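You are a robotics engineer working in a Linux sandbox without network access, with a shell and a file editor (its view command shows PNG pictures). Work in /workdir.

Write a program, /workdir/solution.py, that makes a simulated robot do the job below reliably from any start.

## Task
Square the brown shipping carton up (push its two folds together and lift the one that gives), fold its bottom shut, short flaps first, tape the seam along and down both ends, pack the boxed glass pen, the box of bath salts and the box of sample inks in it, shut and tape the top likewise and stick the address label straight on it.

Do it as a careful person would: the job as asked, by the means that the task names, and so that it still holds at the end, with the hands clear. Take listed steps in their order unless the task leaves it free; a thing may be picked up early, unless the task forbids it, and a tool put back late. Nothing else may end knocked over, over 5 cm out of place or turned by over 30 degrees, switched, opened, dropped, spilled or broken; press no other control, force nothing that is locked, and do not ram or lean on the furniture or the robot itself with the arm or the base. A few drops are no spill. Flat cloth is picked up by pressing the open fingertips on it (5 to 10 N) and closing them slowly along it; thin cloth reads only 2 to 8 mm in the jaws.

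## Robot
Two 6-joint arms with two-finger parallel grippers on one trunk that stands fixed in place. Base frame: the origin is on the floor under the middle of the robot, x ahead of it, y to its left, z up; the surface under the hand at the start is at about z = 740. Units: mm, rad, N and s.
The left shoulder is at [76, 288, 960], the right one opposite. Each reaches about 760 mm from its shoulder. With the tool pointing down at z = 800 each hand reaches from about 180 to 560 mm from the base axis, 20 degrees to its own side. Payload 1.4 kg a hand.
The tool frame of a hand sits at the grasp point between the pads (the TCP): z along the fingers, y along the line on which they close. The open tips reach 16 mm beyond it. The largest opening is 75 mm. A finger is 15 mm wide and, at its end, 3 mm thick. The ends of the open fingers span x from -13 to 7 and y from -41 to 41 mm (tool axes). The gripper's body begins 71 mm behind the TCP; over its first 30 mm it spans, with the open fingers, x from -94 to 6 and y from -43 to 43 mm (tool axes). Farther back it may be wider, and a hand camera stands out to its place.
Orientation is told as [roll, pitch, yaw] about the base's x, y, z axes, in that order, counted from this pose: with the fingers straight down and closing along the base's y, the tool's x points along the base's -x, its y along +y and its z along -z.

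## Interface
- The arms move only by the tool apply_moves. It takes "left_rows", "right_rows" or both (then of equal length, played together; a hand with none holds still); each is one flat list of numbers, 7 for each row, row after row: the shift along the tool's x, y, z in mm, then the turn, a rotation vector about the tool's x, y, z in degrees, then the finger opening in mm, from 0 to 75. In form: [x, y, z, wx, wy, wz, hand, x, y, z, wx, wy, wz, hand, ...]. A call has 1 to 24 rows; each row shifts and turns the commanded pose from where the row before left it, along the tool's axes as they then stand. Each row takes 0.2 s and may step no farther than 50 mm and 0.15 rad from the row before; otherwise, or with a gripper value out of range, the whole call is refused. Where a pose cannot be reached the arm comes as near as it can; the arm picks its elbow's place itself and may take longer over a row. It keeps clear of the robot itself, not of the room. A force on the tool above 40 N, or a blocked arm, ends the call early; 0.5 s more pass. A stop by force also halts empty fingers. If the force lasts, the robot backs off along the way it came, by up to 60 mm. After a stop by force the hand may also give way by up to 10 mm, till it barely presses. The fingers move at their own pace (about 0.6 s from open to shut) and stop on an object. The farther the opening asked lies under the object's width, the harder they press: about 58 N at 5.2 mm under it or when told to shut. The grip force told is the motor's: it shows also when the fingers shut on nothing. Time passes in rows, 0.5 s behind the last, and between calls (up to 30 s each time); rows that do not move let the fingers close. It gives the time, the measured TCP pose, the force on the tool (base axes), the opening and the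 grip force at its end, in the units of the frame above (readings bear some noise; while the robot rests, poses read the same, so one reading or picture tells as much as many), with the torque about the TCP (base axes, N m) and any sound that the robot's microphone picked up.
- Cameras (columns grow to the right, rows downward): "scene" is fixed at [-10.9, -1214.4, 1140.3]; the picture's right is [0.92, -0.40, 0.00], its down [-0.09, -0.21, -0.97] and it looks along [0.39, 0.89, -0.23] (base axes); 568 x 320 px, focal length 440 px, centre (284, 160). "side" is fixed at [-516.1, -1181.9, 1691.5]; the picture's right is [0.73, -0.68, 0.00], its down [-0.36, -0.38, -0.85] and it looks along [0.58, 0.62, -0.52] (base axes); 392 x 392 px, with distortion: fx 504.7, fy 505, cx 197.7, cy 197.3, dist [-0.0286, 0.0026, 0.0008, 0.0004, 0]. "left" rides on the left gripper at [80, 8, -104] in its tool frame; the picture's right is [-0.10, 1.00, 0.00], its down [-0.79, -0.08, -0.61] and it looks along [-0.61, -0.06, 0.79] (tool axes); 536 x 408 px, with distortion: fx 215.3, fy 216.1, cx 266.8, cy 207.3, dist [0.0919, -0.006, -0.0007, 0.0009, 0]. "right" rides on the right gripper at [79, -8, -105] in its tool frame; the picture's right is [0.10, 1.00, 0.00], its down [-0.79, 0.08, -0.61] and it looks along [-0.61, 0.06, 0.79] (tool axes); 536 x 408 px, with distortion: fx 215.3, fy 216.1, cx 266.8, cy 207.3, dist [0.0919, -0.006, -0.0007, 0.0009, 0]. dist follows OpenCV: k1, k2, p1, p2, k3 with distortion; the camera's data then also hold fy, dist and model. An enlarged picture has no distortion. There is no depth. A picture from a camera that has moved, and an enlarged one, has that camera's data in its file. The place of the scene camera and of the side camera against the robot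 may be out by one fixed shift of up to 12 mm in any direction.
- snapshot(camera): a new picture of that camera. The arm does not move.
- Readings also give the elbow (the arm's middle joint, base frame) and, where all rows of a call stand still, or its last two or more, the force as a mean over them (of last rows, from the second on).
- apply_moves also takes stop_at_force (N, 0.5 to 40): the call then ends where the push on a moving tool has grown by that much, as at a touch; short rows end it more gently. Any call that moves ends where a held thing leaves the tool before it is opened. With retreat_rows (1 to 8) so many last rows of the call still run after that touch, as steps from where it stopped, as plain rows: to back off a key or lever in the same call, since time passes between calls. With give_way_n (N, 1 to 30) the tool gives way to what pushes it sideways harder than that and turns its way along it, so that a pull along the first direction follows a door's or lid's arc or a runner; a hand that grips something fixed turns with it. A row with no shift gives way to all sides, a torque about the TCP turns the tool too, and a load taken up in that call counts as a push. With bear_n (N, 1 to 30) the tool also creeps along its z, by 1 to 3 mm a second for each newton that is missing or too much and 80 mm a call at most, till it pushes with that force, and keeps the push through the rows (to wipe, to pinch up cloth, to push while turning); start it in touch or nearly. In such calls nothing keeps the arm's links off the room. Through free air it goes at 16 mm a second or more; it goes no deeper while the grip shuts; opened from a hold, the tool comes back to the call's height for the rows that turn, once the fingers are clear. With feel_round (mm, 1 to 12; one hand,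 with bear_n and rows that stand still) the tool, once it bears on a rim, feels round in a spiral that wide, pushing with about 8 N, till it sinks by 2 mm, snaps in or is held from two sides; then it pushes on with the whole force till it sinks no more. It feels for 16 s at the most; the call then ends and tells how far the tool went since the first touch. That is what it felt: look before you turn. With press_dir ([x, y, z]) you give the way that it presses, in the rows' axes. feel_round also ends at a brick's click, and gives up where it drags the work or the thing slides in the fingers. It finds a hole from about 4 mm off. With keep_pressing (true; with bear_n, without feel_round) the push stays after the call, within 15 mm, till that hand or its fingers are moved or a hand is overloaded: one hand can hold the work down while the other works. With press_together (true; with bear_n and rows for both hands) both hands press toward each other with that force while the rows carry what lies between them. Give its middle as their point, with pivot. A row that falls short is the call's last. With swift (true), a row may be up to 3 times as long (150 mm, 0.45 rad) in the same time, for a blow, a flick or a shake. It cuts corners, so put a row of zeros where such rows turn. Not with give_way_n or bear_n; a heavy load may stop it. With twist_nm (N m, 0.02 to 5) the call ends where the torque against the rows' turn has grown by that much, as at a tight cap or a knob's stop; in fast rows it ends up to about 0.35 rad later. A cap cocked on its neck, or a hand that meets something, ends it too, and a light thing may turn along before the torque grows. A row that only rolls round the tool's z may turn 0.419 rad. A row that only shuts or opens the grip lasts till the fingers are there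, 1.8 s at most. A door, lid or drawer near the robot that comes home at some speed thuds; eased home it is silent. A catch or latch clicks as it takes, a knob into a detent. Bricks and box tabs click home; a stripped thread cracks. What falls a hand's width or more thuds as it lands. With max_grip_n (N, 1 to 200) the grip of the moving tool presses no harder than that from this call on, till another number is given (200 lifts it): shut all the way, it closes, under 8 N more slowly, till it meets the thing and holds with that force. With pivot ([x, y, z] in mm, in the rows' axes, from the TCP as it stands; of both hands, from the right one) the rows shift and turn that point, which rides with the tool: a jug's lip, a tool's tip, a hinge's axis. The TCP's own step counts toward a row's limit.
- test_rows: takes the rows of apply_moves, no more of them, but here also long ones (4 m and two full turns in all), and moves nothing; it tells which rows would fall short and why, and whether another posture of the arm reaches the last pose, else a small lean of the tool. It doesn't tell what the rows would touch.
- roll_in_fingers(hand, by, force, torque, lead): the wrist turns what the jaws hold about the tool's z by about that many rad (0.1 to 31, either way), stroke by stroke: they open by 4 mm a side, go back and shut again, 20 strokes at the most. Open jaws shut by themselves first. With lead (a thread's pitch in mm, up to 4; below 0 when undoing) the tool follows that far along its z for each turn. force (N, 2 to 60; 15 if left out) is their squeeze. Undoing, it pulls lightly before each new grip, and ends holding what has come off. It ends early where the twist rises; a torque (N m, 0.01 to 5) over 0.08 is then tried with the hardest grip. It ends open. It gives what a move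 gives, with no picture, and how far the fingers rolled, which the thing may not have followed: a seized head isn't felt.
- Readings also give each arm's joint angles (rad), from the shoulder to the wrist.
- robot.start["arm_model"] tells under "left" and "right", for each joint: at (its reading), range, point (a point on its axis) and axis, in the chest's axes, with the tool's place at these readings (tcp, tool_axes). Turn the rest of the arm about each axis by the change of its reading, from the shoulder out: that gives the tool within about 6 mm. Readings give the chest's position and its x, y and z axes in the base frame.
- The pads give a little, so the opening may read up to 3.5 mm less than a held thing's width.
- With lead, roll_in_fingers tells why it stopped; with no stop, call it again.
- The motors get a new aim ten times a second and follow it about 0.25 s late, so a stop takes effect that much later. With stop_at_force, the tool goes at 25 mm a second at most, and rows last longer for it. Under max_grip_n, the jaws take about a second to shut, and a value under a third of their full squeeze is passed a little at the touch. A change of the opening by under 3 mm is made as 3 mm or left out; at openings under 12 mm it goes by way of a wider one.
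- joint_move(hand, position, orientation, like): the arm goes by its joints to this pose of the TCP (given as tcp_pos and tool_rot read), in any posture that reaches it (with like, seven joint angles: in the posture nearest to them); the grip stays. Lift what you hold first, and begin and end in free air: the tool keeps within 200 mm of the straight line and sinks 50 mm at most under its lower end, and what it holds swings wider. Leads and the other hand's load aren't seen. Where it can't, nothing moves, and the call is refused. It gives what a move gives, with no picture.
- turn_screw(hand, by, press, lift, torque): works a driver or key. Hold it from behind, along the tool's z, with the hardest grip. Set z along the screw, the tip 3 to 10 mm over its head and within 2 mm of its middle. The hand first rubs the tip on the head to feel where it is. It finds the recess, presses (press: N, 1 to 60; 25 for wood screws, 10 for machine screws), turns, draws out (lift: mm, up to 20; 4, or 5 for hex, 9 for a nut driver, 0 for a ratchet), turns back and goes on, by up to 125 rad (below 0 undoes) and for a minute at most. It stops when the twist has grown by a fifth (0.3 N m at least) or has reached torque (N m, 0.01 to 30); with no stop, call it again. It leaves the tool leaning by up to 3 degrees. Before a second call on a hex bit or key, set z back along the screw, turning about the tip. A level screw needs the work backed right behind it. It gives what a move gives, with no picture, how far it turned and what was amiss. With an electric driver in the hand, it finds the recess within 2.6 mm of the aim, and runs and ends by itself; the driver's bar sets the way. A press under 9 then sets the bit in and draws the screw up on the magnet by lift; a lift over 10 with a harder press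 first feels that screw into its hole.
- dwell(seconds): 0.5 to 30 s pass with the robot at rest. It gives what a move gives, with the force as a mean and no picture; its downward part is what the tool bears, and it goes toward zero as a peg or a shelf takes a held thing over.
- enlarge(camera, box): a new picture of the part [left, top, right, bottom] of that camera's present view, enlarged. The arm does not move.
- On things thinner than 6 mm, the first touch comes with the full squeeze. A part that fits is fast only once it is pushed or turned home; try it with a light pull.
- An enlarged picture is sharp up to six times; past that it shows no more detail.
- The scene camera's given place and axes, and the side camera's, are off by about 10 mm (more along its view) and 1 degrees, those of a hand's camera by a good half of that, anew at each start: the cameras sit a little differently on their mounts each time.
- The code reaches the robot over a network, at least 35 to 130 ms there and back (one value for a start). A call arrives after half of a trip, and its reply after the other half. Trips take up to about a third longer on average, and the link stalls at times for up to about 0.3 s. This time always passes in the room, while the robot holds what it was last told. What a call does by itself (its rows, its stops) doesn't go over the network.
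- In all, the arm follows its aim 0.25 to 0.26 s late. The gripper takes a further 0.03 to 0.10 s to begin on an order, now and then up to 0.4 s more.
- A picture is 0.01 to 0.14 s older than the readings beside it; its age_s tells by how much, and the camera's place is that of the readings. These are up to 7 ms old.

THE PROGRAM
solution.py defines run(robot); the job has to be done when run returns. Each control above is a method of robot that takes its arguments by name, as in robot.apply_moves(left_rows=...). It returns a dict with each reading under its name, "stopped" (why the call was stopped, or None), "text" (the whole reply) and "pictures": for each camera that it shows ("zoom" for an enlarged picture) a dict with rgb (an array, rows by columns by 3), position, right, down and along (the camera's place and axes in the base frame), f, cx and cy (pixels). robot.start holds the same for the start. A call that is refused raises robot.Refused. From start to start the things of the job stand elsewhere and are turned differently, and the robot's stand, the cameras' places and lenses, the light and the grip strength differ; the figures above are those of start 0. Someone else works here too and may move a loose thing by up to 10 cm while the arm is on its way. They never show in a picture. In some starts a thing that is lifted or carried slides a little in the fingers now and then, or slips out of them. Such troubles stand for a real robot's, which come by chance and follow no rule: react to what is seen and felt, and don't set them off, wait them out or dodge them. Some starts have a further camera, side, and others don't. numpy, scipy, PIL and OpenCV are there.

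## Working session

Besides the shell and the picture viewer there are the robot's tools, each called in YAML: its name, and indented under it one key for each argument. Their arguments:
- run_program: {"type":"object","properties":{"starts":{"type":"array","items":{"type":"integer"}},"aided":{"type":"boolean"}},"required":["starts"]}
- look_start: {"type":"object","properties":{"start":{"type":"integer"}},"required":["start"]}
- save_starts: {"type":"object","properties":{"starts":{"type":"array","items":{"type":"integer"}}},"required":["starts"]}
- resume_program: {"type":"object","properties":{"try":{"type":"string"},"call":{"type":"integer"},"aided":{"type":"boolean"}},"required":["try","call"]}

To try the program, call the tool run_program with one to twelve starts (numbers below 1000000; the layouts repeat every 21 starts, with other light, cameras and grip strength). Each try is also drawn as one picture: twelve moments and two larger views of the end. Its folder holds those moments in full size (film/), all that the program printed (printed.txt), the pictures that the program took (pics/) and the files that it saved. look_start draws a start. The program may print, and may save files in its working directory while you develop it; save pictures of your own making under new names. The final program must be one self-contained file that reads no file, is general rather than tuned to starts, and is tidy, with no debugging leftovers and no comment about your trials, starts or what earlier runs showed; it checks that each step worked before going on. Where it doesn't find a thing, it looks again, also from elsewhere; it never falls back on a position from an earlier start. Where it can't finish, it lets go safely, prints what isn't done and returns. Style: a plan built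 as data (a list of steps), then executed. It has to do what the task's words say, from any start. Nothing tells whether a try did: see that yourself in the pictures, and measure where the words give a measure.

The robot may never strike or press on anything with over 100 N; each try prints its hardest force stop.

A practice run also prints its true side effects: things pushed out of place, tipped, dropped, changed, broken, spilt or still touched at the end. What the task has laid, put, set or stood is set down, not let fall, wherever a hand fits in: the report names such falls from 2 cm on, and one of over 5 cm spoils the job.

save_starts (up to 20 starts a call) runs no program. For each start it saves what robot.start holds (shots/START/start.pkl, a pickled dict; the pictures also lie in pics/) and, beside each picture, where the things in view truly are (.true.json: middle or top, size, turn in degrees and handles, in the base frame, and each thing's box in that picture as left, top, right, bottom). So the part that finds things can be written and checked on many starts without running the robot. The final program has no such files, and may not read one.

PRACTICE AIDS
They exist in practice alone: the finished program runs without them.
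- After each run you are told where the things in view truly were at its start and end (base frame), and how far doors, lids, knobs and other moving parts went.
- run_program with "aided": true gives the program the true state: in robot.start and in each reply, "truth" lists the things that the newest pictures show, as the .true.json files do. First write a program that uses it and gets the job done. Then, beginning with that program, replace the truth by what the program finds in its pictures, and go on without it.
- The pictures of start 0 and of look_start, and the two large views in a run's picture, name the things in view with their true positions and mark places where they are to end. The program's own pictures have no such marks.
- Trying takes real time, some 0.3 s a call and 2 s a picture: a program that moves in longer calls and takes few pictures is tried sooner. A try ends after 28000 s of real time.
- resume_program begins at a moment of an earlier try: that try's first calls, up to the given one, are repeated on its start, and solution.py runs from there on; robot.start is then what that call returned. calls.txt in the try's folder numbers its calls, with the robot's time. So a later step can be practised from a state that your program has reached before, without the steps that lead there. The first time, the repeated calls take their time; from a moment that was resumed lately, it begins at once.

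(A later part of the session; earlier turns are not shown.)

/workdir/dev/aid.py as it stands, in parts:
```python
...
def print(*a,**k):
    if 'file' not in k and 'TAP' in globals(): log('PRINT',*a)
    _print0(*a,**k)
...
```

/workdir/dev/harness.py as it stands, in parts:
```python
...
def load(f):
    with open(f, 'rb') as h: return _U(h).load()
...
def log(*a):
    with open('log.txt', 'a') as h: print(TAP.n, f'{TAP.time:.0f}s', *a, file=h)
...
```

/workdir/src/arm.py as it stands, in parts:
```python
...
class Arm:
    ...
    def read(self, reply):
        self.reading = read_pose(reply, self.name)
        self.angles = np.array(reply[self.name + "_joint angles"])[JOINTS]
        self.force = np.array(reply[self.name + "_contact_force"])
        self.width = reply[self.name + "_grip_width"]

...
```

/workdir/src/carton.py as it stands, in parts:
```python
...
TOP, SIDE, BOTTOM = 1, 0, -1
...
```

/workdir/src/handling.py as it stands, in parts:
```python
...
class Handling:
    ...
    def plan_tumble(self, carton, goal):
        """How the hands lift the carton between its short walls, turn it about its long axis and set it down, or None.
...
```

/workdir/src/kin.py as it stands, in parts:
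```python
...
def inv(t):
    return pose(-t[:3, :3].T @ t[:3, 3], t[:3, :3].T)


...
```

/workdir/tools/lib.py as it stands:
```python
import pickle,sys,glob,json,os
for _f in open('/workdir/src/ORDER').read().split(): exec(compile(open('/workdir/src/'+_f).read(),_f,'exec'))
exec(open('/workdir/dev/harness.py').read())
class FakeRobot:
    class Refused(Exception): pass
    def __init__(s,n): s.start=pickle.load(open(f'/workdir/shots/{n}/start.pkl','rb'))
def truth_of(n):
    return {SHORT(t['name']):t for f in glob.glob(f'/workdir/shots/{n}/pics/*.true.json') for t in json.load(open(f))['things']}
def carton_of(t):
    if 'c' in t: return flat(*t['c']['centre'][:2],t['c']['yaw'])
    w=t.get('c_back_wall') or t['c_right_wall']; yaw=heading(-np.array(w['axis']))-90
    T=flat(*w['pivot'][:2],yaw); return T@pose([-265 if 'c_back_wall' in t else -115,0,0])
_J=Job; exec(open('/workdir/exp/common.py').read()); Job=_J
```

run_program:
  starts: [3,4,5,0]
  aided: true

```text
start 3: the program ran to its end; ended at 436 s after 201 calls; force stops 0; side effects: none; picture: runs/062_start3/film.png
truly, at the start (base frame, mm): boxed glass pen middle [348.0, 189.0, 756.0], turned -84.0 degrees; brown shipping carton inside top [477.0, -71.0, 818.0], turned -98.0 degrees; box of bath salts middle [451.0, 241.0, 760.0], turned 109.0 degrees; box of sample inks middle [539.0, 208.0, 762.0], turned 90.0 degrees; address label middle [657.0, 123.0, 815.0], turned -100.0 degrees; brown shipping carton back bottom flap middle [414.0, -214.0, 751.0], turned to 0.0 degrees (shut 90.0, open 0.0); brown shipping carton front bottom flap middle [433.0, -65.0, 742.0], turned to 0.0 degrees (shut 90.0, open 0.0); brown shipping carton left bottom flap middle [442.0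, -26.0, 748.0], turned to 0.0 degrees (shut 90.0, open 0.0); brown shipping carton back wall middle [507.0, -226.0, 751.0], turned to 178.0 degrees (shut 90.0, open 0.0); brown shipping carton left wall middle [531.0, -38.0, 748.0], turned to 2.0 degrees (shut 90.0, open 0.0); brown shipping carton back top flap middle [600.0, -238.0, 751.0], turned to 0.0 degrees (shut 90.0, open 0.0); brown shipping carton front top flap middle [619.0, -90.0, 742.0], turned to 0.0 degrees (shut 90.0, open 0.0); brown shipping carton left top flap middle [621.0, -49.0, 748.0], turned to 0.0 degrees (shut 90.0, open 0.0); label feeder middle [682.0, 119.0, 777.0], turned -100.0 degrees
truly, at the end (base frame, mm): brown shipping carton middle [429.0, -181.0, 742.0], turned -87.0 degrees; boxed glass pen middle [355.0, 424.0, 756.0], turned 90.0 degrees; brown shipping carton inside top [380.0, -184.0, 818.0], turned -87.0 degrees; box of bath salts middle [451.0, 241.0, 760.0], turned 109.0 degrees; box of sample inks middle [539.0, 208.0, 762.0], turned 90.0 degrees; address label middle [657.0, 123.0, 815.0], turned -100.0 degrees; brown shipping carton back bottom flap middle [338.0, -236.0, 887.0], turned to 0.1 degrees (shut 90.0, open 0.0); brown shipping carton back wall middle [432.0, -230.0, 887.0], turned to 109.3 degrees (shut 90.0, open 0.0); brown shipping carton right bottom flap middle [348.0, -327.0, 814.0], turned to 0.0 degrees (shut 90.0, open 0.0); brown shipping carton left bottom flap middle [334.0, -94.0, 815.0], turned to 0.0 degrees (shut 90.0, open 0.0); brown shipping carton back top flap middle [526.0, -225.0, 887.0], turned to 0.1 degrees (shut 90.0, open 0.0); brown shipping carton right wall middle [438.0, -322.0, 814.0], turned to 70.7 degrees (shut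 90.0, open 0.0); brown shipping carton left wall middle [424.0, -89.0, 815.0], turned to 70.7 degrees (shut 90.0, open 0.0); brown shipping carton left top flap middle [513.0, -84.0, 815.0], turned to 0.0 degrees (shut 90.0, open 0.0); brown shipping carton right top flap middle [527.0, -317.0, 814.0], turned to 0.1 degrees (shut 90.0, open 0.0); brown shipping carton front bottom flap middle [335.0, -186.0, 742.0], turned to 0.2 degrees (shut 90.0, open 0.0)
truly, parts that move: brown shipping carton back bottom flap turns from 90 (shut) to 0 (open) degrees: 0 at the start, 0 to 0.1 on the way, 0.1 at the end; brown shipping carton front bottom flap turns from 90 (shut) to 0 (open) degrees: 0 at the start, 0 to 0.2 on the way, 0.2 at the end; brown shipping carton left bottom flap turns from 90 (shut) to 0 (open) degrees: 0 at the start, 0 to 0 on the way, 0 at the end; brown shipping carton back wall turns from 90 (shut) to 0 (open) degrees: 178 at the start, 45 to 178 on the way, 109.3 at the end; brown shipping carton left wall turns from 90 (shut) to 0 (open) degrees: 2 at the start, 2 to 135 on the way, 70.7 at the end; brown shipping carton back top flap turns from 90 (shut) to 0 (open) degrees: 0 at the start, 0 to 0.1 on the way, 0.1 at the end; brown shipping carton front top flap turns from 90 (shut) to 0 (open) degrees: 0 at the start, 0 to 1 on the way, 1 at the end; brown shipping carton left top flap turns from 90 (shut) to 0 (open) degrees: 0 at the start, 0 to 0 on the way, 0 at the end
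stand the carton bottom up: the hands cannot turn the carton over
stand the carton bottom up: the hands cannot turn the carton over
stand the carton bottom up: the hands cannot turn the carton over
stand the carton bottom up: the hands cannot turn the carton over
stand the carton bottom up: the hands cannot turn the carton over
stopped after step 9

start 4: the program ran to its end; ended at 329 s after 167 calls; force stops 0; side effects: none; picture: runs/062_start4/film.png
truly, at the start (base frame, mm): brown shipping carton middle [353.0, -154.0, 742.0], turned -77.0 degrees; boxed glass pen middle [313.0, 116.0, 756.0], turned 73.0 degrees; brown shipping carton inside top [305.0, -165.0, 818.0], turned -77.0 degrees; box of bath salts middle [478.0, 219.0, 760.0], turned -14.0 degrees; box of sample inks middle [436.0, 91.0, 762.0], turned -161.0 degrees; address label middle [581.0, 65.0, 815.0], turned -85.0 degrees; brown shipping carton left wall middle [344.0, -115.0, 748.0], turned to 2.0 degrees (shut 90.0, open 0.0); brown shipping carton front bottom flap middle [262.0, -175.0, 742.0], turned to 0.0 degrees (shut 90.0, open 0.0); brown shipping carton back wall middle [386.0, -301.0, 751.0], turned to 178.0 degrees (shut 90.0, open 0.0); brown shipping carton left bottom flap middle [257.0, -135.0, 748.0], turned to 0.0 degrees (shut 90.0, open 0.0); brown shipping carton back bottom flap middle [295.0, -321.0, 751.0], turned to 0.0 degrees (shut 90.0, open 0.0); brown shipping carton front top flap middle [445.0, -134.0, 742.0], turned to 0.0 degrees (shut 90.0, open 0.0); brown shipping carton left top flap middle [432.0, -95.0, 748.0], turned to 0.0 degrees (shut 90.0, open 0.0); brown shipping carton right wall middle [395.0, -340.0, 744.0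], turned to 2.0 degrees (shut 90.0, open 0.0); brown shipping carton back top flap middle [478.0, -280.0, 751.0], turned to 0.0 degrees (shut 90.0, open 0.0); brown shipping carton right bottom flap middle [307.0, -359.0, 744.0], turned to -0.0 degrees (shut 90.0, open 0.0)
truly, at the end (base frame, mm): brown shipping carton middle [416.0, -214.0, 742.0], turned -93.0 degrees; boxed glass pen middle [269.0, 322.0, 756.0], turned 90.0 degrees; brown shipping carton inside top [367.0, -211.0, 819.0], turned -93.0 degrees; box of bath salts middle [478.0, 219.0, 760.0], turned -14.0 degrees; box of sample inks middle [361.0, 323.0, 762.0], turned -90.0 degrees; address label middle [581.0, 65.0, 815.0], turned -85.0 degrees; brown shipping carton back bottom flap middle [320.0, -267.0, 884.0], turned to 0.0 degrees (shut 90.0, open 0.0); brown shipping carton back wall middle [414.0, -271.0, 884.0], turned to 112.6 degrees (shut 90.0, open 0.0); brown shipping carton right bottom flap middle [320.0, -355.0, 812.0], turned to 0.0 degrees (shut 90.0, open 0.0); brown shipping carton right wall middle [410.0, -359.0, 812.0], turned to 67.4 degrees (shut 90.0, open 0.0); brown shipping carton left bottom flap middle [330.0, -122.0, 814.0], turned to 0.0 degrees (shut 90.0, open 0.0); brown shipping carton back top flap middle [508.0, -275.0, 884.0], turned to 0.0 degrees (shut 90.0, open 0.0); brown shipping carton left wall middle [420.0, -126.0, 814.0], turned to 67.4 degrees (shut 90.0, open 0.0); brown shipping carton front bottom flap middle [323.0, -209.0, 742.0], turned to -0.0 degrees (shut 90.0, open 0.0); brown shipping carton right top flap middle [500.0, -363.0, 812.0], turned to -0.0 degrees (shut 90.0, open 0.0); brown shipping carton left top flap middle [510.0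, -130.0, 814.0], turned to 0.0 degrees (shut 90.0, open 0.0)
truly, parts that move: brown shipping carton left wall turns from 90 (shut) to 0 (open) degrees: 2 at the start, 2 to 120.3 on the way, 67.4 at the end; brown shipping carton front bottom flap turns from 90 (shut) to 0 (open) degrees: 0 at the start, 0 to 0 on the way, -0 at the end; brown shipping carton back wall turns from 90 (shut) to 0 (open) degrees: 178 at the start, 59.7 to 178 on the way, 112.6 at the end; brown shipping carton left bottom flap turns from 90 (shut) to 0 (open) degrees: 0 at the start, 0 to 0 on the way, 0 at the end; brown shipping carton back bottom flap turns from 90 (shut) to 0 (open) degrees: 0 at the start, 0 to 0 on the way, 0 at the end; brown shipping carton front top flap turns from 90 (shut) to 0 (open) degrees: 0 at the start, 0 to 0 on the way, 0 at the end; brown shipping carton left top flap turns from 90 (shut) to 0 (open) degrees: 0 at the start, 0 to 0 on the way, 0 at the end; brown shipping carton right wall turns from 90 (shut) to 0 (open) degrees: 2 at the start, 2 to 120.3 on the way, 67.4 at the end
square the carton: the hands cannot reach the carton's folds
square the carton: the hands cannot reach the carton's folds
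square the carton: the hands cannot reach the carton's folds
square the carton: the hands cannot reach the carton's folds
square the carton: the hands cannot reach the carton's folds
stopped after step 8

start 5: the program ran to its end; ended at 231 s after 125 calls; force stops 0; side effects: none; picture: runs/062_start5/film.png
truly, at the start (base frame, mm): brown shipping carton middle [441.0, -193.0, 742.0], turned -90.0 degrees; boxed glass pen middle [455.0, 187.0, 756.0], turned 81.0 degrees; brown shipping carton inside top [391.0, -193.0, 818.0], turned -90.0 degrees; box of bath salts middle [607.0, 89.0, 760.0], turned 140.0 degrees; box of sample inks middle [484.0, -17.0, 762.0], turned 144.0 degrees; address label middle [646.0, -72.0, 815.0], turned -80.0 degrees; brown shipping carton left bottom flap middle [351.0, -153.0, 748.0], turned to 0.0 degrees (shut 90.0, open 0.0); brown shipping carton front bottom flap middle [347.0, -193.0, 742.0], turned to 0.0 degrees (shut 90.0, open 0.0); brown shipping carton left wall middle [441.0, -153.0, 748.0], turned to 2.0 degrees (shut 90.0, open 0.0); brown shipping carton back bottom flap middle [346.0, -343.0, 751.0], turned to 0.0 degrees (shut 90.0, open 0.0); brown shipping carton back wall middle [440.0, -343.0, 751.0], turned to 178.0 degrees (shut 90.0, open 0.0); brown shipping carton right bottom flap middle [350.0, -383.0, 744.0], turned to -0.0 degrees (shut 90.0, open 0.0); brown shipping carton left top flap middle [531.0, -153.0, 748.0], turned to 0.0 degrees (shut 90.0, open 0.0); brown shipping carton front top flap middle [534.0, -194.0, 742.0], turned to 0.0 degrees (shut 90.0, open 0.0); brown shipping carton right wall middle [440.0, -383.0, 744.0], turned to 2.0 degrees (shut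 90.0, open 0.0); brown shipping carton back top flap middle [534.0, -343.0, 751.0], turned to 0.0 degrees (shut 90.0, open 0.0)
truly, at the end (base frame, mm): boxed glass pen middle [448.0, 272.0, 756.0], turned 91.0 degrees; brown shipping carton inside top [391.0, -193.0, 818.0], turned -90.0 degrees; box of bath salts middle [540.0, 301.0, 760.0], turned -90.0 degrees; box of sample inks middle [356.0, 303.0, 762.0], turned -89.0 degrees; address label middle [646.0, -72.0, 815.0], turned -80.0 degrees; brown shipping carton back bottom flap middle [346.0, -343.0, 751.0], turned to 0.0 degrees (shut 90.0, open 0.0); brown shipping carton right bottom flap middle [350.0, -383.0, 744.0], turned to -0.0 degrees (shut 90.0, open 0.0); brown shipping carton back wall middle [440.0, -343.0, 751.0], turned to 178.0 degrees (shut 90.0, open 0.0); brown shipping carton right wall middle [440.0, -383.0, 744.0], turned to 2.0 degrees (shut 90.0, open 0.0); brown shipping carton front bottom flap middle [347.0, -193.0, 742.0], turned to 0.0 degrees (shut 90.0, open 0.0); brown shipping carton left bottom flap middle [351.0, -153.0, 748.0], turned to 0.0 degrees (shut 90.0, open 0.0); brown shipping carton back top flap middle [534.0, -343.0, 751.0], turned to 0.0 degrees (shut 90.0, open 0.0); brown shipping carton left wall middle [441.0, -153.0, 748.0], turned to 2.0 degrees (shut 90.0, open 0.0); brown shipping carton front top flap middle [534.0, -194.0, 742.0], turned to 0.0 degrees (shut 90.0, open 0.0); brown shipping carton left top flap middle [531.0, -153.0, 748.0], turned to 0.0 degrees (shut 90.0, open 0.0)
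truly, parts that move: brown shipping carton left bottom flap turns from 90 (shut) to 0 (open) degrees: 0 at the start, 0 to 0 on the way, 0 at the end; brown shipping carton front bottom flap turns from 90 (shut) to 0 (open) degrees: 0 at the start, 0 to 0 on the way, 0 at the end; brown shipping carton left wall turns from 90 (shut) to 0 (open) degrees: 2 at the start, 2 to 2 on the way, 2 at the end; brown shipping carton back bottom flap turns from 90 (shut) to 0 (open) degrees: 0 at the start, 0 to 0 on the way, 0 at the end; brown shipping carton back wall turns from 90 (shut) to 0 (open) degrees: 178 at the start, 178 to 178 on the way, 178 at the end; brown shipping carton right bottom flap turns from 90 (shut) to 0 (open) degrees: -0 at the start, -0 to -0 on the way, -0 at the end; brown shipping carton left top flap turns from 90 (shut) to 0 (open) degrees: 0 at the start, 0 to 0 on the way, 0 at the end; brown shipping carton front top flap turns from 90 (shut) to 0 (open) degrees: 0 at the start, 0 to 0 on the way, 0 at the end
lay the tape gun ready: the tape gun cannot be laid ready
lay the tape gun ready: the tape gun cannot be laid ready
lay the tape gun ready: the tape gun cannot be laid ready
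lay the tape gun ready: the tape gun cannot be laid ready
lay the tape gun ready: the tape gun cannot be laid ready
stopped after step 5

start 0: the program ran to its end; ended at 432 s after 266 calls; force stops 0; side effects: none; picture: runs/062_start0/film.png
truly, at the start (base frame, mm): brown shipping carton middle [401.0, -168.0, 742.0], turned -86.0 degrees; boxed glass pen middle [242.0, 63.0, 756.0], turned -83.0 degrees; brown shipping carton inside top [352.0, -172.0, 818.0], turned -86.0 degrees; box of bath salts middle [381.0, 147.0, 760.0], turned -46.0 degrees; box of sample inks middle [416.0, 22.0, 762.0], turned 27.0 degrees; address label middle [534.0, 62.0, 815.0], turned -78.0 degrees; brown shipping carton back bottom flap middle [319.0, -325.0, 751.0], turned to 0.0 degrees (shut 90.0, open 0.0); brown shipping carton back wall middle [413.0, -317.0, 751.0], turned to 178.0 degrees (shut 90.0, open 0.0); brown shipping carton front bottom flap middle [308.0, -175.0, 742.0], turned to 0.0 degrees (shut 90.0, open 0.0); brown shipping carton right bottom flap middle [326.0, -364.0, 744.0], turned to -0.0 degrees (shut 90.0, open 0.0); brown shipping carton left bottom flap middle [308.0, -135.0, 748.0], turned to 0.0 degrees (shut 90.0, open 0.0); brown shipping carton right wall middle [416.0, -357.0, 744.0], turned to 2.0 degrees (shut 90.0, open 0.0); brown shipping carton left wall middle [398.0, -128.0, 748.0], turned to 2.0 degrees (shut 90.0, open 0.0); brown shipping carton back top flap middle [506.0, -310.0, 751.0], turned to 0.0 degrees (shut 90.0, open 0.0); brown shipping carton front top flap middle [495.0, -161.0, 742.0], turned to 0.0 degrees (shut 90.0, open 0.0); brown shipping carton right top flap middle [506.0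, -350.0, 744.0], turned to -0.0 degrees (shut 90.0, open 0.0)
truly, at the end (base frame, mm): brown shipping carton middle [385.0, -215.0, 742.0], turned -96.0 degrees; boxed glass pen middle [608.0, 325.0, 756.0], turned 90.0 degrees; brown shipping carton inside top [336.0, -210.0, 818.0], turned -96.0 degrees; box of bath salts middle [478.0, 347.0, 760.0], turned 89.0 degrees; box of sample inks middle [298.0, 345.0, 762.0], turned 89.0 degrees; address label middle [534.0, 62.0, 815.0], turned -78.0 degrees; brown shipping carton right bottom flap middle [276.0, -394.0, 744.0], turned to -0.0 degrees (shut 90.0, open 0.0); brown shipping carton back bottom flap middle [276.0, -354.0, 751.0], turned to 0.0 degrees (shut 90.0, open 0.0); brown shipping carton left wall middle [390.0, -175.0, 748.0], turned to 2.0 degrees (shut 90.0, open 0.0); brown shipping carton left bottom flap middle [300.0, -165.0, 748.0], turned to 0.0 degrees (shut 90.0, open 0.0); brown shipping carton front bottom flap middle [292.0, -205.0, 742.0], turned to 0.0 degrees (shut 90.0, open 0.0); brown shipping carton right wall middle [365.0, -404.0, 744.0], turned to 2.0 degrees (shut 90.0, open 0.0); brown shipping carton back wall middle [369.0, -364.0, 751.0], turned to 178.0 degrees (shut 90.0, open 0.0); brown shipping carton left top flap middle [479.0, -185.0, 748.0], turned to 0.0 degrees (shut 90.0, open 0.0); brown shipping carton front top flap middle [479.0, -225.0, 742.0], turned to 0.0 degrees (shut 90.0, open 0.0); brown shipping carton right top flap middle [455.0, -413.0, 744.0], turned to -0.0 degrees (shut 90.0, open 0.0)
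truly, parts that move: brown shipping carton back bottom flap turns from 90 (shut) to 0 (open) degrees: 0 at the start, 0 to 0 on the way, 0 at the end; brown shipping carton back wall turns from 90 (shut) to 0 (open) degrees: 178 at the start, 178 to 178 on the way, 178 at the end; brown shipping carton front bottom flap turns from 90 (shut) to 0 (open) degrees: 0 at the start, 0 to 0 on the way, 0 at the end; brown shipping carton right bottom flap turns from 90 (shut) to 0 (open) degrees: -0 at the start, -0 to -0 on the way, -0 at the end; brown shipping carton left bottom flap turns from 90 (shut) to 0 (open) degrees: 0 at the start, 0 to 0 on the way, 0 at the end; brown shipping carton right wall turns from 90 (shut) to 0 (open) degrees: 2 at the start, 2 to 2 on the way, 2 at the end; brown shipping carton left wall turns from 90 (shut) to 0 (open) degrees: 2 at the start, 2 to 2 on the way, 2 at the end; brown shipping carton back top flap turns from 90 (shut) to 0 (open) degrees: 0 at the start, 0 to 0 on the way, 0 at the end
move the goods out of the way: a move has been stopped short
move the goods out of the way: a move has been stopped short
stopped after step 6
```

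```bash
cd /workdir; cat /tmp/drall.txt; cat > tools/lg.sh <<'E'
#!/bin/bash
# lg.sh RUNGLOB FROMSTEP [lines]: log lines from a step on
for d in /workdir/runs/$1; do echo "== $(basename $d)"; sed -n "/STEP $2 /,\$p" $d/log.txt | grep -v "CHECKP\|end True" | sed 's/\[0,0,0,0\]/-/g; s/  */ /g; s/up-\?0.00/u0/' | uniq -f2 | cut -c1-${W:-170} | head -${3:-40}; done
E
chmod +x tools/lg.sh; tools/lg.sh '062_start3' 7 34;  tools/lg.sh '062_start4' 7 12; tools/lg.sh '062_start5' 5 6; tools/lg.sh '062_start0' 4 60
```

```text
[0] sites {1: [405, -165, 3], -1: [415, -170, 3], 0: [380, -215, -5]} {1: 40, -1: 33} {1: [390, -165, 3], -1: [400, -170, 3]}
square the carton: the hands cannot reach the carton's folds
Done.
0 dry: robot s 1101 cpu s 172
[2] sites {1: [420, -165, 3], -1: [415, -170, 3], 0: [365, -230, 5]} {1: 33, -1: 40} {1: [360, -195, 3], -1: [400, -170, 3]}
pack the pen: the right arm finds no free way
Done.
2 dry: robot s 1137 cpu s 192
[1] sites {1: [435, -165, 3], -1: [430, -170, 3], 0: [410, -200, -5]} {1: 40, -1: 40} {1: [435, -165, 3], -1: [430, -170, 3]}
Done.
1 dry: robot s 1086 cpu s 103
[5] sites {1: [435, -165, 3], -1: [430, -170, 3], 0: [410, -200, -5]} {1: 40, -1: 40} {1: [420, -180, 3], -1: [415, -170, 3]}
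lay the tape gun ready: the tape gun cannot be laid ready
stopped after step 5
5 dry: robot s 72 cpu s 40
[6] sites {1: [435, -165, 3], -1: [430, -170, 3], 0: [410, -200, -5]} {1: 40, -1: 40} {1: [435, -165, 3], -1: [430, -170, 3]}
stick the label on: the left arm cannot follow its way
Done.
6 dry: robot s 1034 cpu s 102
[7] sites {1: [435, -165, 3], -1: [430, -170, 3], 0: [410, -200, 5]} {1: 40, -1: 40} {1: [390, -165, 3], -1: [400, -170, 3]}
move the goods out of the way: the goods cannot be moved out of the way
stopped after step 4
7 dry: robot s 54 cpu s 29
== 062_start3
127 249s STEP 7 push the carton's folds together
133 260s . arrived l[-0.5 0.1 0.6] r[-1.2 0. 0. ] | [413.6, -269.9, -4.6] u0 c2.0 - -
136 262s . bent 2.4 l[-1.5 0.3 1.8] r[ 0.5 -1.3 3. ] | [413.6, -269.9, -4.6] u0 c2.0 - -
140 270s . bent 13.0 l[ 0.3 -3.8 0.1] r[-4.8 11.4 -2.6] | [412.0, -264.9, -5.5] u0 c12.3 - -
141 274s . bent 54.0 l[ 2.8 -1.8 -1.1] r[-0.3 2.8 -1.2] | [417.5, -239.5, -4.7] u0 c52.5 - -
142 280s . bent 116.0 l[ 3. -2.2 -0.6] r[ 1.6 10. -3.2] | [425.4, -155.6, -5.4] u0 c120.5 - -
144 297s . bent 62.0 l[ 4.2 -0.1 -0.8] r[1.2 0.1 1.3] | [419.4, -218.0, -5.4] u0 c71.7 - -
148 302s seen [416.1, -232.2, -4.1] u0 c63.0 [-1,-1,1,0] [0,-3,0,0] cpu1
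148 302s true [416.0, -232.9, -4.0] u0 c63.4 - - 
148 302s STEP 8 square the carton
152 309s . arrived l[-0.5 0.1 0.1] r[-0.4 0.3 0.5] | [415.3, -235.0, -3.9] u0 c63.3 - -
155 312s . bent 63.0 l[-2.2 -2. 0.3] r[ 1.1 -0.4 0.4] | [415.3, -235.0, -3.9] u0 c63.3 - -
159 320s . bent 114.0 l[-1.7 -1.3 -2. ] r[ 0.4 5. -5.1] | [419.0, -166.0, -4.6] u0 c118.9 - -
160 323s . bent 114.0 l[-3.8 -4.8 -4. ] r[ 1.2 4. -4.8] | [419.0, -166.0, -4.6] u0 c118.9 - -
161 326s . bent 136.0 l[-3.7 -4.9 -4. ] r[-0.1 -9.5 3.8] | [420.3, -149.2, -4.6] u0 c135.0 - -
163 347s . bent 90.0 l[-2.9 -5.3 -1.5] r[0.9 0.2 1.8] | [415.8, -203.3, -4.5] u0 c92.6 - -
167 351s seen [415.2, -201.1, -5.0] u0 c92.2 [-3,1,-1,1] [0,2,0,1] cpu1
167 351s true [415.7, -203.3, -4.5] u0 c92.6 - - 
167 351s STEP 9 stand the carton bottom up
174 368s . arrived l[-1. -0.6 -0.8] r[0.2 0.2 0.2] | [415.7, -203.3, -4.5] u0 c92.6 - -
178 372s . clamped l[-2. -3.1 4. ] r[1.4 1.2 3.2] | [416.2, -202.0, -4.1] u0 c92.0 - -
180 382s . carried l[ -3.1 -11.9 5.9] r[ 2.4 12.5 43.1] | [425.7, -183.1, 2.3] u0 c89.4 - -
186 397s seen [428.9, -204.7, 3.1] u0 c71.4 [-4,1,1,2] [0,3,3,1] cpu4
186 397s true [431.8, -205.6, 3.8] u0 c70.7 - [1,0,0,0] 
186 397s PRINT stand the carton bottom up: the hands cannot turn the carton over
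201 436s end False cpu23
201 436s PRINT stopped after step 9
== 062_start4
133 257s STEP 7 push the carton's folds together
139 268s . arrived l[-0.8 0.7 -0.4] r[ 0.2 -0.8 -1.3] | [398.8, -273.4, 6.3] u0 c2.0 - -
142 271s . bent 2.2 l[-0.9 1.1 1.8] r[ 0.5 -2.8 0.5] | [398.9, -273.4, 6.3] u0 c2.0 - -
144 276s . bent 13.0 l[-1.6 -2.1 1.9] r[-7.7 12.7 -3.9] | [395.8, -267.5, 5.6] u0 c12.5 - -
145 281s . bent 54.0 l[-0.9 0.1 -1. ] r[-4. 3.8 -4.8] | [394.4, -241.6, 5.9] u0 c52.0 - -
146 286s . bent 116.0 l[-1.7 0.1 -1.4] r[-0.6 9. -5.6] | [387.1, -158.3, 6.5] u0 c119.9 - -
148 304s . bent 62.0 l[-0.6 1.4 -1.2] r[ 0.4 0.3 -2.2] | [394.5, -220.6, 6.7] u0 c71.1 - -
152 309s seen [413.9, -240.7, -2.2] u0 c67.6 [-1,0,-1,0] [0,0,1,1] cpu1
152 309s true [410.0, -241.3, -2.5] u0 c67.4 - - 
152 309s STEP 8 square the carton
152 309s PRINT square the carton: the hands cannot reach the carton's folds
167 329s end False cpu0
== 062_start5
110 206s STEP 5 lay the tape gun ready
110 206s PRINT lay the tape gun ready: the tape gun cannot be laid ready
125 231s end False cpu6
125 231s PRINT stopped after step 5
== 062_start0
51 109s STEP 4 move the goods out of the way
56 136s relook 1 bath salts [379.5 148.6] 134 err [-5.7 -5.2 0. ] -0.7 tilt 0 
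62 143s grasp0 bath salts [-2.1 0.4 2.7] [0.1 0.5 0.1] w 54.2 true-old [-6.6 0.3 0.2] 0
65 149s grasp bath salts [ 1.2 -0.1 5.4] [-0.1 -1.3 -0.1] w 54.2 true-old [-12. 2.7 -4.7] 1
70 155s relook 1 bath salts [476.2 350.9] -90 err [ 0. 11.6 0. ] -0.5 tilt 0 BAD
74 164s search pen [242.8 39. ] 98 err [-24. -4.9 0.5] -0.2 tilt 0 BAD
74 164s relook 0 pen [234.5 62.1] 98 err [0. 0. 0.5] -0.0 tilt 0 
77 166s relook 1 pen [239.6 63.9] 98 err [ 1.1 -5.3 0.5] -0.3 tilt 0 
82 173s grasp0 pen [-0.2 -3.1 10.3] [ 0.4 1.2 -0.3] w 47.6 true-old [-7.1 -1.9 0.6] 0
83 175s >> stopped in row 3 (left hand): the held thing left the tool; the commanded pose is now the measured one []
83 175s PRINT move the goods out of the way: a move has been stopped short
90 183s search pen [234.2 64.1] 98 err [ 0.3 -5.8 0.5] -0.5 tilt 0 
93 187s relook 1 pen [232.2 64.5] 98 err [ 1.1 -3.9 0.5] -0.4 tilt 0 
98 194s grasp0 pen [ 0. -2.1 7.4] [ 0.3 -2.5 0.3] w 47.8 true-old [-7.8 -1.7 0.6] 0
99 196s >> stopped in row 4 (left hand): the held thing left the tool; the commanded pose is now the measured one []
99 196s PRINT move the goods out of the way: a move has been stopped short
106 204s search pen [227. 62.4] 98 err [-0.5 -8.5 0.5] -0.3 tilt 0 
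109 208s relook 1 pen [221.8 65.7] 98 err [ 3.5 -3.9 0.5] -0.1 tilt 0 
114 213s grasp0 pen unseen w 48.0 true-old [-6.4 -4. 0.6] 0
125 229s relook 1 pen [604.8 323.6] -90 err [8.2 9.7 0.5] -0.9 tilt 0 BAD
128 236s relook 1 inks [417.4 25.8] 28 err [ 7.7 -2.8 0.5] -0.4 tilt 0 
137 245s grasp0 inks [0.6 1.9 1. ] [ 0.1 -0.7 0.2] w 51.2 true-old [-9. 1.7 0.7] 0
140 250s grasp inks [ 0.7 -0. 6.1] [0.1 0.1 0.1] w 51.2 true-old [-13.5 -4.7 -5.8] 1
147 257s relook 1 inks [295.9 348.5] 89 err [ 3.3 -11.3 0.5] -0.8 tilt 0 BAD
147 257s STEP 5 lay the tape gun ready
154 269s relook 1 tape gun [ 404.9 -630.2] 7 err [-4. 0.7 0. ] 0.9 tilt 0 
164 278s grasp0 tape gun [-0.7 -0.1 0.8] [-0. -0.6 0. ] w 21.8 true-old [4.7 0.4 1.1] 0
167 286s grasp tape gun [ 0.1 -0.2 -0.1] [-0. 0.1 0.1] w 21.8 true-old [ 4.1 0.6 -0.6] 0
173 292s relook 1 tape gun [ 297.5 -739.2] -144 err [ 8.2 -1.6 0. ] 0.2 tilt 0 
173 292s STEP 6 slide the flat carton to its site
177 299s seen [405.0, -240.1, 5.1] u0 c1.8 - - cpu1
177 299s true [405.7, -240.0, 5.6] u0 c2.0 - - 
183 312s . arrived l[-1.1 0.4 -0.8] r[ 0.1 -0.8 0. ] | [405.7, -240.0, 5.6] u0 c2.0 - -
192 326s seen [385.4, -280.2, -3.9] u0 c1.8 - - cpu1
192 326s true [386.5, -280.0, -3.4] u0 c2.0 - - 
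196 329s seen [386.2, -281.0, -3.7] u0 c1.8 - - cpu1
196 329s true [386.6, -280.0, -3.3] u0 c2.0 - - 
202 340s . arrived l[ 0. -1.6 -1.3] r[-1.4 0.7 0.4] | [386.6, -280.0, -3.4] u0 c2.0 - -
211 349s seen [378.0, -286.6, -5.5] u0 c1.9 - - cpu1
211 349s true [379.2, -286.5, -4.7] u0 c2.0 - - 
215 355s seen [378.1, -286.7, -5.2] u0 c2.3 - - cpu1
215 355s true [379.2, -286.5, -4.7] u0 c2.0 - - 
221 365s . arrived l[1.8 1.7 0.6] r[ 0.2 1.2 -0. ] | [379.2, -286.5, -4.7] u0 c2.0 - -
230 380s seen [377.8, -285.4, -5.6] u0 c1.9 - - cpu1
230 380s true [378.7, -286.6, -4.6] u0 c2.0 - - 
234 385s seen [377.6, -287.3, -5.4] u0 c1.8 - - cpu1
234 385s true [378.7, -286.5, -4.6] u0 c2.0 - - 
238 396s . arrived l[ 0.3 -1. -0.3] r[0.6 1. 0.1] | [378.7, -286.6, -4.6] u0 c2.0 - -
247 408s seen [376.8, -287.3, -5.3] u0 c2.0 - - cpu1
247 408s true [377.5, -287.3, -4.9] u0 c2.0 - - 
251 412s seen [378.0, -287.5, -5.6] u0 c2.0 - - cpu1
251 412s true [377.6, -287.4, -4.9] u0 c2.0 - - 
257 423s . arrived l[-0. 0.5 0.4] r[-0.1 -0.5 0.5] | [377.5, -287.3, -4.9] u0 c2.0 - -
266 432s seen [376.1, -287.5, -5.5] u0 c1.9 - - cpu1
266 432s true [377.2, -287.4, -4.9] u0 c2.0 - - 
266 432s end False cpu12
266 432s PRINT stopped after step 6
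```

```bash
cd /workdir && sed -n '/^17[4-9] /p;/^18[0-1] /p' runs/062_start3/trace.txt | cut -c1-200; cat > /tmp/t4.py <<'E'
exec(open('/workdir/tools/lib.py').read())
def rel(n,T): return (-n@T[:3,:3]).round(2)
job=load(glob.glob('/workdir/runs/062_start3/ck_*_s9.pkl')[0])['job']; rig=job.rig; c=job.hands.carton
pl=job.plan_tumble(c,BOTTOM)
for a,w in pl.ways.items(): print(a.name,[rel(-pl.pushes[a][k],w.poses[k]).tolist() for k in range(1,len(w.poses)-1)])
print('left tool y in carton',(inv(c.frame)@pl.ways[rig.left].poses[1])[:3,1].round(2))
job=load(glob.glob('/workdir/runs/060_start5/ck_*_s8.pkl')[0])['job']
p=load('/workdir/runs/060_start5/looks/0176.pkl'); print(p.arm,rel(Z,p.tool))
E
python3 /tmp/t4.py; grep -n "tumble\|clamp\|lean" runs/028_start4/printed.txt runs/027_start4/printed.txt runs/049_start4/printed.txt | head -20 | cut -c1-250; ls runs/062_start3/film
```

```text
174 368s +0.5 tumble>go_to>settle | l [427 -60 817] e[-1.  -0.6 -0.8] 0.3d L0.4 F[ 1 -1  0] w75 
175 0s +0.5 _note>_look_saved>look | l [427 -60 817] e[-1.  -0.6 -0.8] 0.3d L0.4 F[ 1 -1  0] w75 
176 0s +0.5 _note>_look_saved>look | r [ 403 -343  820] e[0.2 0.2 0.2] 0.4d L0.4 F[0 0 2] w0 
177 370s +1.2 turn_over>tumble>straight | l [427 -81 821] e[1.2 1.7 2.3] 0.7d L0.4 F[-1  4  3] w75 | r [ 406 -322  818] e[ 1.1 -2.9 -0.2] 0.4d L0.4 F[ 1 -5 -2] w0 
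178 372s +1.8 turn_over>tumble>straight | l [424 -84 822] e[-2.  -3.1  4. ] 1.3d L0.4 F[1 6 2] w75 | r [ 406 -320  822] e[1.4 1.2 3.2] 0.6d L0.4 F[-1 -4  0] w0 
179 377s +6.6 turn_over>tumble>straight | l [415 -79 913] e[ -8.6 -28.1  41.6] 48.3d L0.4 F[-1  0 -3] w75 | r [ 414 -291  909] e[-22.6  -1.8  37.9] 23.3d L0.4 F[ 0 -1 -2] w0 
180 382s +4.6 turn_over>tumble>straight | l [421 -63 877] e[ -3.1 -11.9   5.9] 2.1d L0.4 F[-4  1  2] w75 | r [ 439 -277  915] e[ 2.4 12.5 43.1] 7.8d L0.4 F[-6 -2 15] w0 
181 385s +2.1 turn_over>tumble>straight | l [419 -30 869] e[-2.1 -0.8 -2.7] 0.6d L0.4 F[ 2 -2 -1] w75 | r [ 454 -319  905] e[15.4 -8.2 33.7] 7.8d L0.4 F[-1  1  7] w0 
left [[-0.36, -0.0, 0.93], [-0.24, -0.0, 0.97], [-0.12, 0.0, 0.99], [-0.12, -0.0, 0.99], [-0.12, 0.0, 0.99], [-0.12, -0.0, 0.99], [-0.12, 0.0, 0.99], [-0.12, -0.0, 0.99], [-0.12, 0.0, 0.99], [-0.12, 0.0, 0.99]]
right [[0.32, -0.52, 0.8], [0.32, -0.52, 0.8], [-0.02, -0.34, 0.94], [-0.04, -0.36, 0.93], [-0.06, -0.37, 0.93], [-0.08, -0.4, 0.91], [0.08, -0.42, 0.9], [0.08, -0.45, 0.89], [0.09, -0.47, 0.88], [0.09, -0.47, 0.88]]
left tool y in carton [-0.  -0.7  0.7]
right [-0.  -0.2  1. ]
runs/028_start4/printed.txt:7:133 clamped l err [-3.7 -3.4  0.3] F [-1.3 -6.4 -0.2] r err [0.8 0.3 0.8] F [ 2.1  6.3 -1. ] | [ 398.  -211.7  819. ] x [-0.22, -0.98, -0.0] z [0.98, -0.22, -0.0] c 92.1 bot [0 0 0 0] top [0 0 0 1]
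runs/027_start4/printed.txt:4:clamp | l [-0.8 -0.  -2.5] F [-0.1 -4.7 -0.4] | r [1.  1.1 0.4] F [-0.8 -5.6  0.9] | 819.4 0.01 90.3
runs/027_start4/printed.txt:12:clamp | l [-0.7 -0.2 -0.8] F [ 0.  -4.6 -0.3] | r [1.1 3.2 1.3] F [-0.2 -4.9  0.5] | 818.5 -0.0 86.5
runs/027_start4/printed.txt:20:clamp | l [-38.3  -0.1  -3.4] F [-0.1 -4.6 -0.6] | r [40.4  1.  -1.2] F [-0.6 -5.3  0.6] | 819.0 0.0 88.6
runs/049_start4/printed.txt:9:382 clamped l[-0.4 -2.7  1.9] r[0.7 2.8 1.9] | [ 422 -170] 1 c 90.2 [90 90 90 90] [0 0 1 1]
runs/049_start4/printed.txt:11:385 tumbled at [ 421.7 -172.   818.7] x [0.03, -1.0, -0.0] z [1.0, 0.03, 0.0] corner 90.1 bot(f,r,b,l) [90.3 90.  90.3 90. ] top [0.5 0.  1.2 0.9]
runs/049_start4/printed.txt:14:391 clamped l[-0.4 -2.4  1.1] r[-2.   1.4 -2.2] | [ 423 -173] 2 c 90.1 [90 90 90 90] [0 0 1 1]
runs/049_start4/printed.txt:16:394 tumbled at [ 447.  -172.4  797.4] x [0.06, -1.0, -0.0] z [0.0, -0.0, 1.0] corner 90.1 bot(f,r,b,l) [90.2 89.9 90.2 89.9] top [ 0.4 -0.   1.2  0.9]
00_0s.png
01_19s.png
02_54s.png
03_78s.png
04_98s.png
05_144s.png
06_170s.png
07_213s.png
08_253s.png
09_308s.png
10_389s.png
11_436s.png
```

```bash
cd /workdir && cat runs/022_start4/printed.txt | cut -c1-170 | head -40; echo; cat runs/027_start4/printed.txt | cut -c1-190 | head -30
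```

```text
91 aligned r tip [ 265.5 -413.7  989.1] err [ 0.  -1.2 -0.3] dq [-0.1  0.2 -0.1 -0.   0.2  0. ] F [-1.6  1.3 -0.3] w 75.0
grip 30 lean 0 tool x z-comp 0.0 finger moved [-1.5 12.2 -0. ] carton [ 2. 10.  1.] tipz 751.4 F [ 0.   2.4 -6.1] low 3
grip 30 lean 15 tool x z-comp 0.26 finger moved [  0.9 -13.2  -0.7] carton [ -3. -10.  -2.] tipz 752.5 F [ 0.  -2.4 -5.1] low 3
grip 30 lean 23 tool x z-comp 0.39 finger moved [ 1.9 16.4  0.1] carton [14. 16.  1.] tipz 752.9 F [-1.   3.  -8.6] low 3
grip 30 lean 30 tool x z-comp 0.5 finger moved [ -1.4 -17.2   0.2] carton [ -2. -15.   0.] tipz 753.2 F [ 0.7 -2.6 -3.7] low 3
grip 30 lean 37 tool x z-comp 0.6 finger moved [-4.2 15.6  0.1] carton [-3. 14.  0.] tipz 754.8 F [ 0.3  2.6 -4.9] low 3
grip 30 lean 44 tool x z-comp 0.69 finger moved [  1.  -17.5   1.6] carton [  0. -13.   0.] tipz 759.4 F [ 1.1 -4.  -3.7] low 3
grip 30 lean -20 tool x z-comp -0.34 finger moved [-0.4  7.2 -0.5] carton [-1.  6.  1.] tipz 753.0 F [ 0.4  3.6 -7.2] low 14
grip 30 lean -32 tool x z-comp -0.53 finger moved [ -1.7 -17.1  -0.7] carton [ -3. -14.   0.] tipz 753.9 F [-0.1 -2.3 -2.7] low 14
grip 0 lean 15 tool x z-comp 0.0 finger moved [-1.5 15.2 -0.4] carton [ 3. 13.  0.] tipz 751.3 F [-0.   1.8 -5.3] low 4
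grip 0 lean 24 tool x z-comp 0.0 finger moved [  0.8 -14.6  -0.2] carton [ -2. -13.  -3.] tipz 751.5 F [-0.2 -2.2 -6.1] low 4

125  at [ 397.5 -210.   818.7] x [-0.23, -0.97, 0.0] z [0.97, -0.23, -0.0] corner 92.6 bot(f,r,b,l) [0.2 0.  0.  0. ] top [0.3 0.  0.  0.8]
left normal in tool [-0.14, -0.26, 0.96] up in tool [-0.69, -0.69, -0.24]
right normal in tool [0.01, -0.26, 0.97] up in tool [0.37, -0.88, -0.29]
clamp | l [-0.8 -0.  -2.5] F [-0.1 -4.7 -0.4] | r [1.  1.1 0.4] F [-0.8 -5.6  0.9] | 819.4 0.01 90.3
8 | l [-2.3 -0.4 -2.2] F [ 0.  -4.9 -0.5] | r [0.9 1.2 1. ] F [ 0.4 -5.4  0. ] | 822.0 0.02 87.9
16 | l [-2.  -0.4 -2.4] F [ 0.  -4.8 -0.6] | r [1.  0.6 0.8] F [ 0.4 -4.9 -0.1] | 830.0 0.01 87.3
8 | l [-1.6 -0.6 -2.2] F [ 0.1 -4.9 -0.5] | r [1.1 1.2 0.4] F [-0.4 -5.5  0.5] | 826.3 -0.01 87.3
0 | l [-0.8 -0.6 -2.5] F [-0.  -5.  -0.5] | r [ 1.1  1.1 -0.1] F [-0.6 -5.4  0.6] | 818.5 -0.0 86.8
143  at [ 399.4 -210.6  818.5] x [-0.25, -0.97, -0.0] z [0.97, -0.25, -0.0] corner 86.6 bot(f,r,b,l) [0.2 0.  0.  0. ] top [0.3 0.  0.  0.8]
left normal in tool [-0.05, -0.2, 0.98] up in tool [-0.69, -0.69, -0.24]
right normal in tool [0.63, 0.04, 0.78] up in tool [0.77, 0.32, -0.56]
clamp | l [-0.7 -0.2 -0.8] F [ 0.  -4.6 -0.3] | r [1.1 3.2 1.3] F [-0.2 -4.9  0.5] | 818.5 -0.0 86.5
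8 | l [-1.2 -0.4 -0.5] F [-0.1 -4.4 -0.4] | r [8.6 3.1 4.4] F [-0.2 -4.9  0.3] | 818.5 -0.0 86.5
16 | l [-1.5 -0.5 -0.4] F [-0.2 -4.4 -0.4] | r [16.9  3.3  7.3] F [ 0.  -4.8 -0.3] | 821.5 -0.03 88.4
8 | l [-0.3 -0.4 -0.7] F [-0.2 -4.7  0.1] | r [10.1  3.   6.1] F [-0.7 -5.2  1.2] | 821.1 -0.02 89.8
0 | l [-0.2 -0.1 -1.2] F [ 0.2 -4.7 -0.1] | r [2.9 3.2 6.7] F [-0.7 -5.7  1. ] | 818.5 -0.0 89.5
160  at [ 397.1 -210.3  818.5] x [-0.28, -0.96, -0.0] z [0.96, -0.28, -0.0] corner 89.1 bot(f,r,b,l) [0.2 0.  0.  0. ] top [0.3 0.  0.  0.8]
left normal in tool [-0.06, -0.25, 0.97] up in tool [-0.69, -0.69, -0.24]
right normal in tool [0.19, -0.24, 0.95] up in tool [0.68, -0.68, -0.29]
clamp | l [-38.3  -0.1  -3.4] F [-0.1 -4.6 -0.6] | r [40.4  1.  -1.2] F [-0.6 -5.3  0.6] | 819.0 0.0 88.6
8 | l [-39.4  -0.4  -3.7] F [-0.3 -4.6 -0.5] | r [40.6  1.7 -0.5] F [ 0.3 -5.7  0.2] | 821.7 0.02 88.2
16 | l [-40.5  -0.4  -3.7] F [-0.3 -4.6 -0.4] | r [40.6  1.4 -0.9] F [ 0.6 -5.7  0.1] | 829.5 0.02 88.2
8 | l [-39.2  -0.7  -3.4] F [-0.8 -4.9 -0. ] | r [40.6  1.7 -1.2] F [-0.6 -6.4  0.9] | 824.8 -0.0 88.2
0 | l [-39.7  -1.1  -3.4] F [-0.9 -4.7  0. ] | r [40.3  1.3 -1.4] F [-1.  -6.4  1.1] | 818.5 -0.0 88.2
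175  at [ 397.3 -210.8  818.5] x [-0.29, -0.96, -0.0] z [0.96, -0.29, -0.0] corner 88.0 bot(f,r,b,l) [0.3 0.  0.  0. ] top [0.3 0.  0.  0.8]
```

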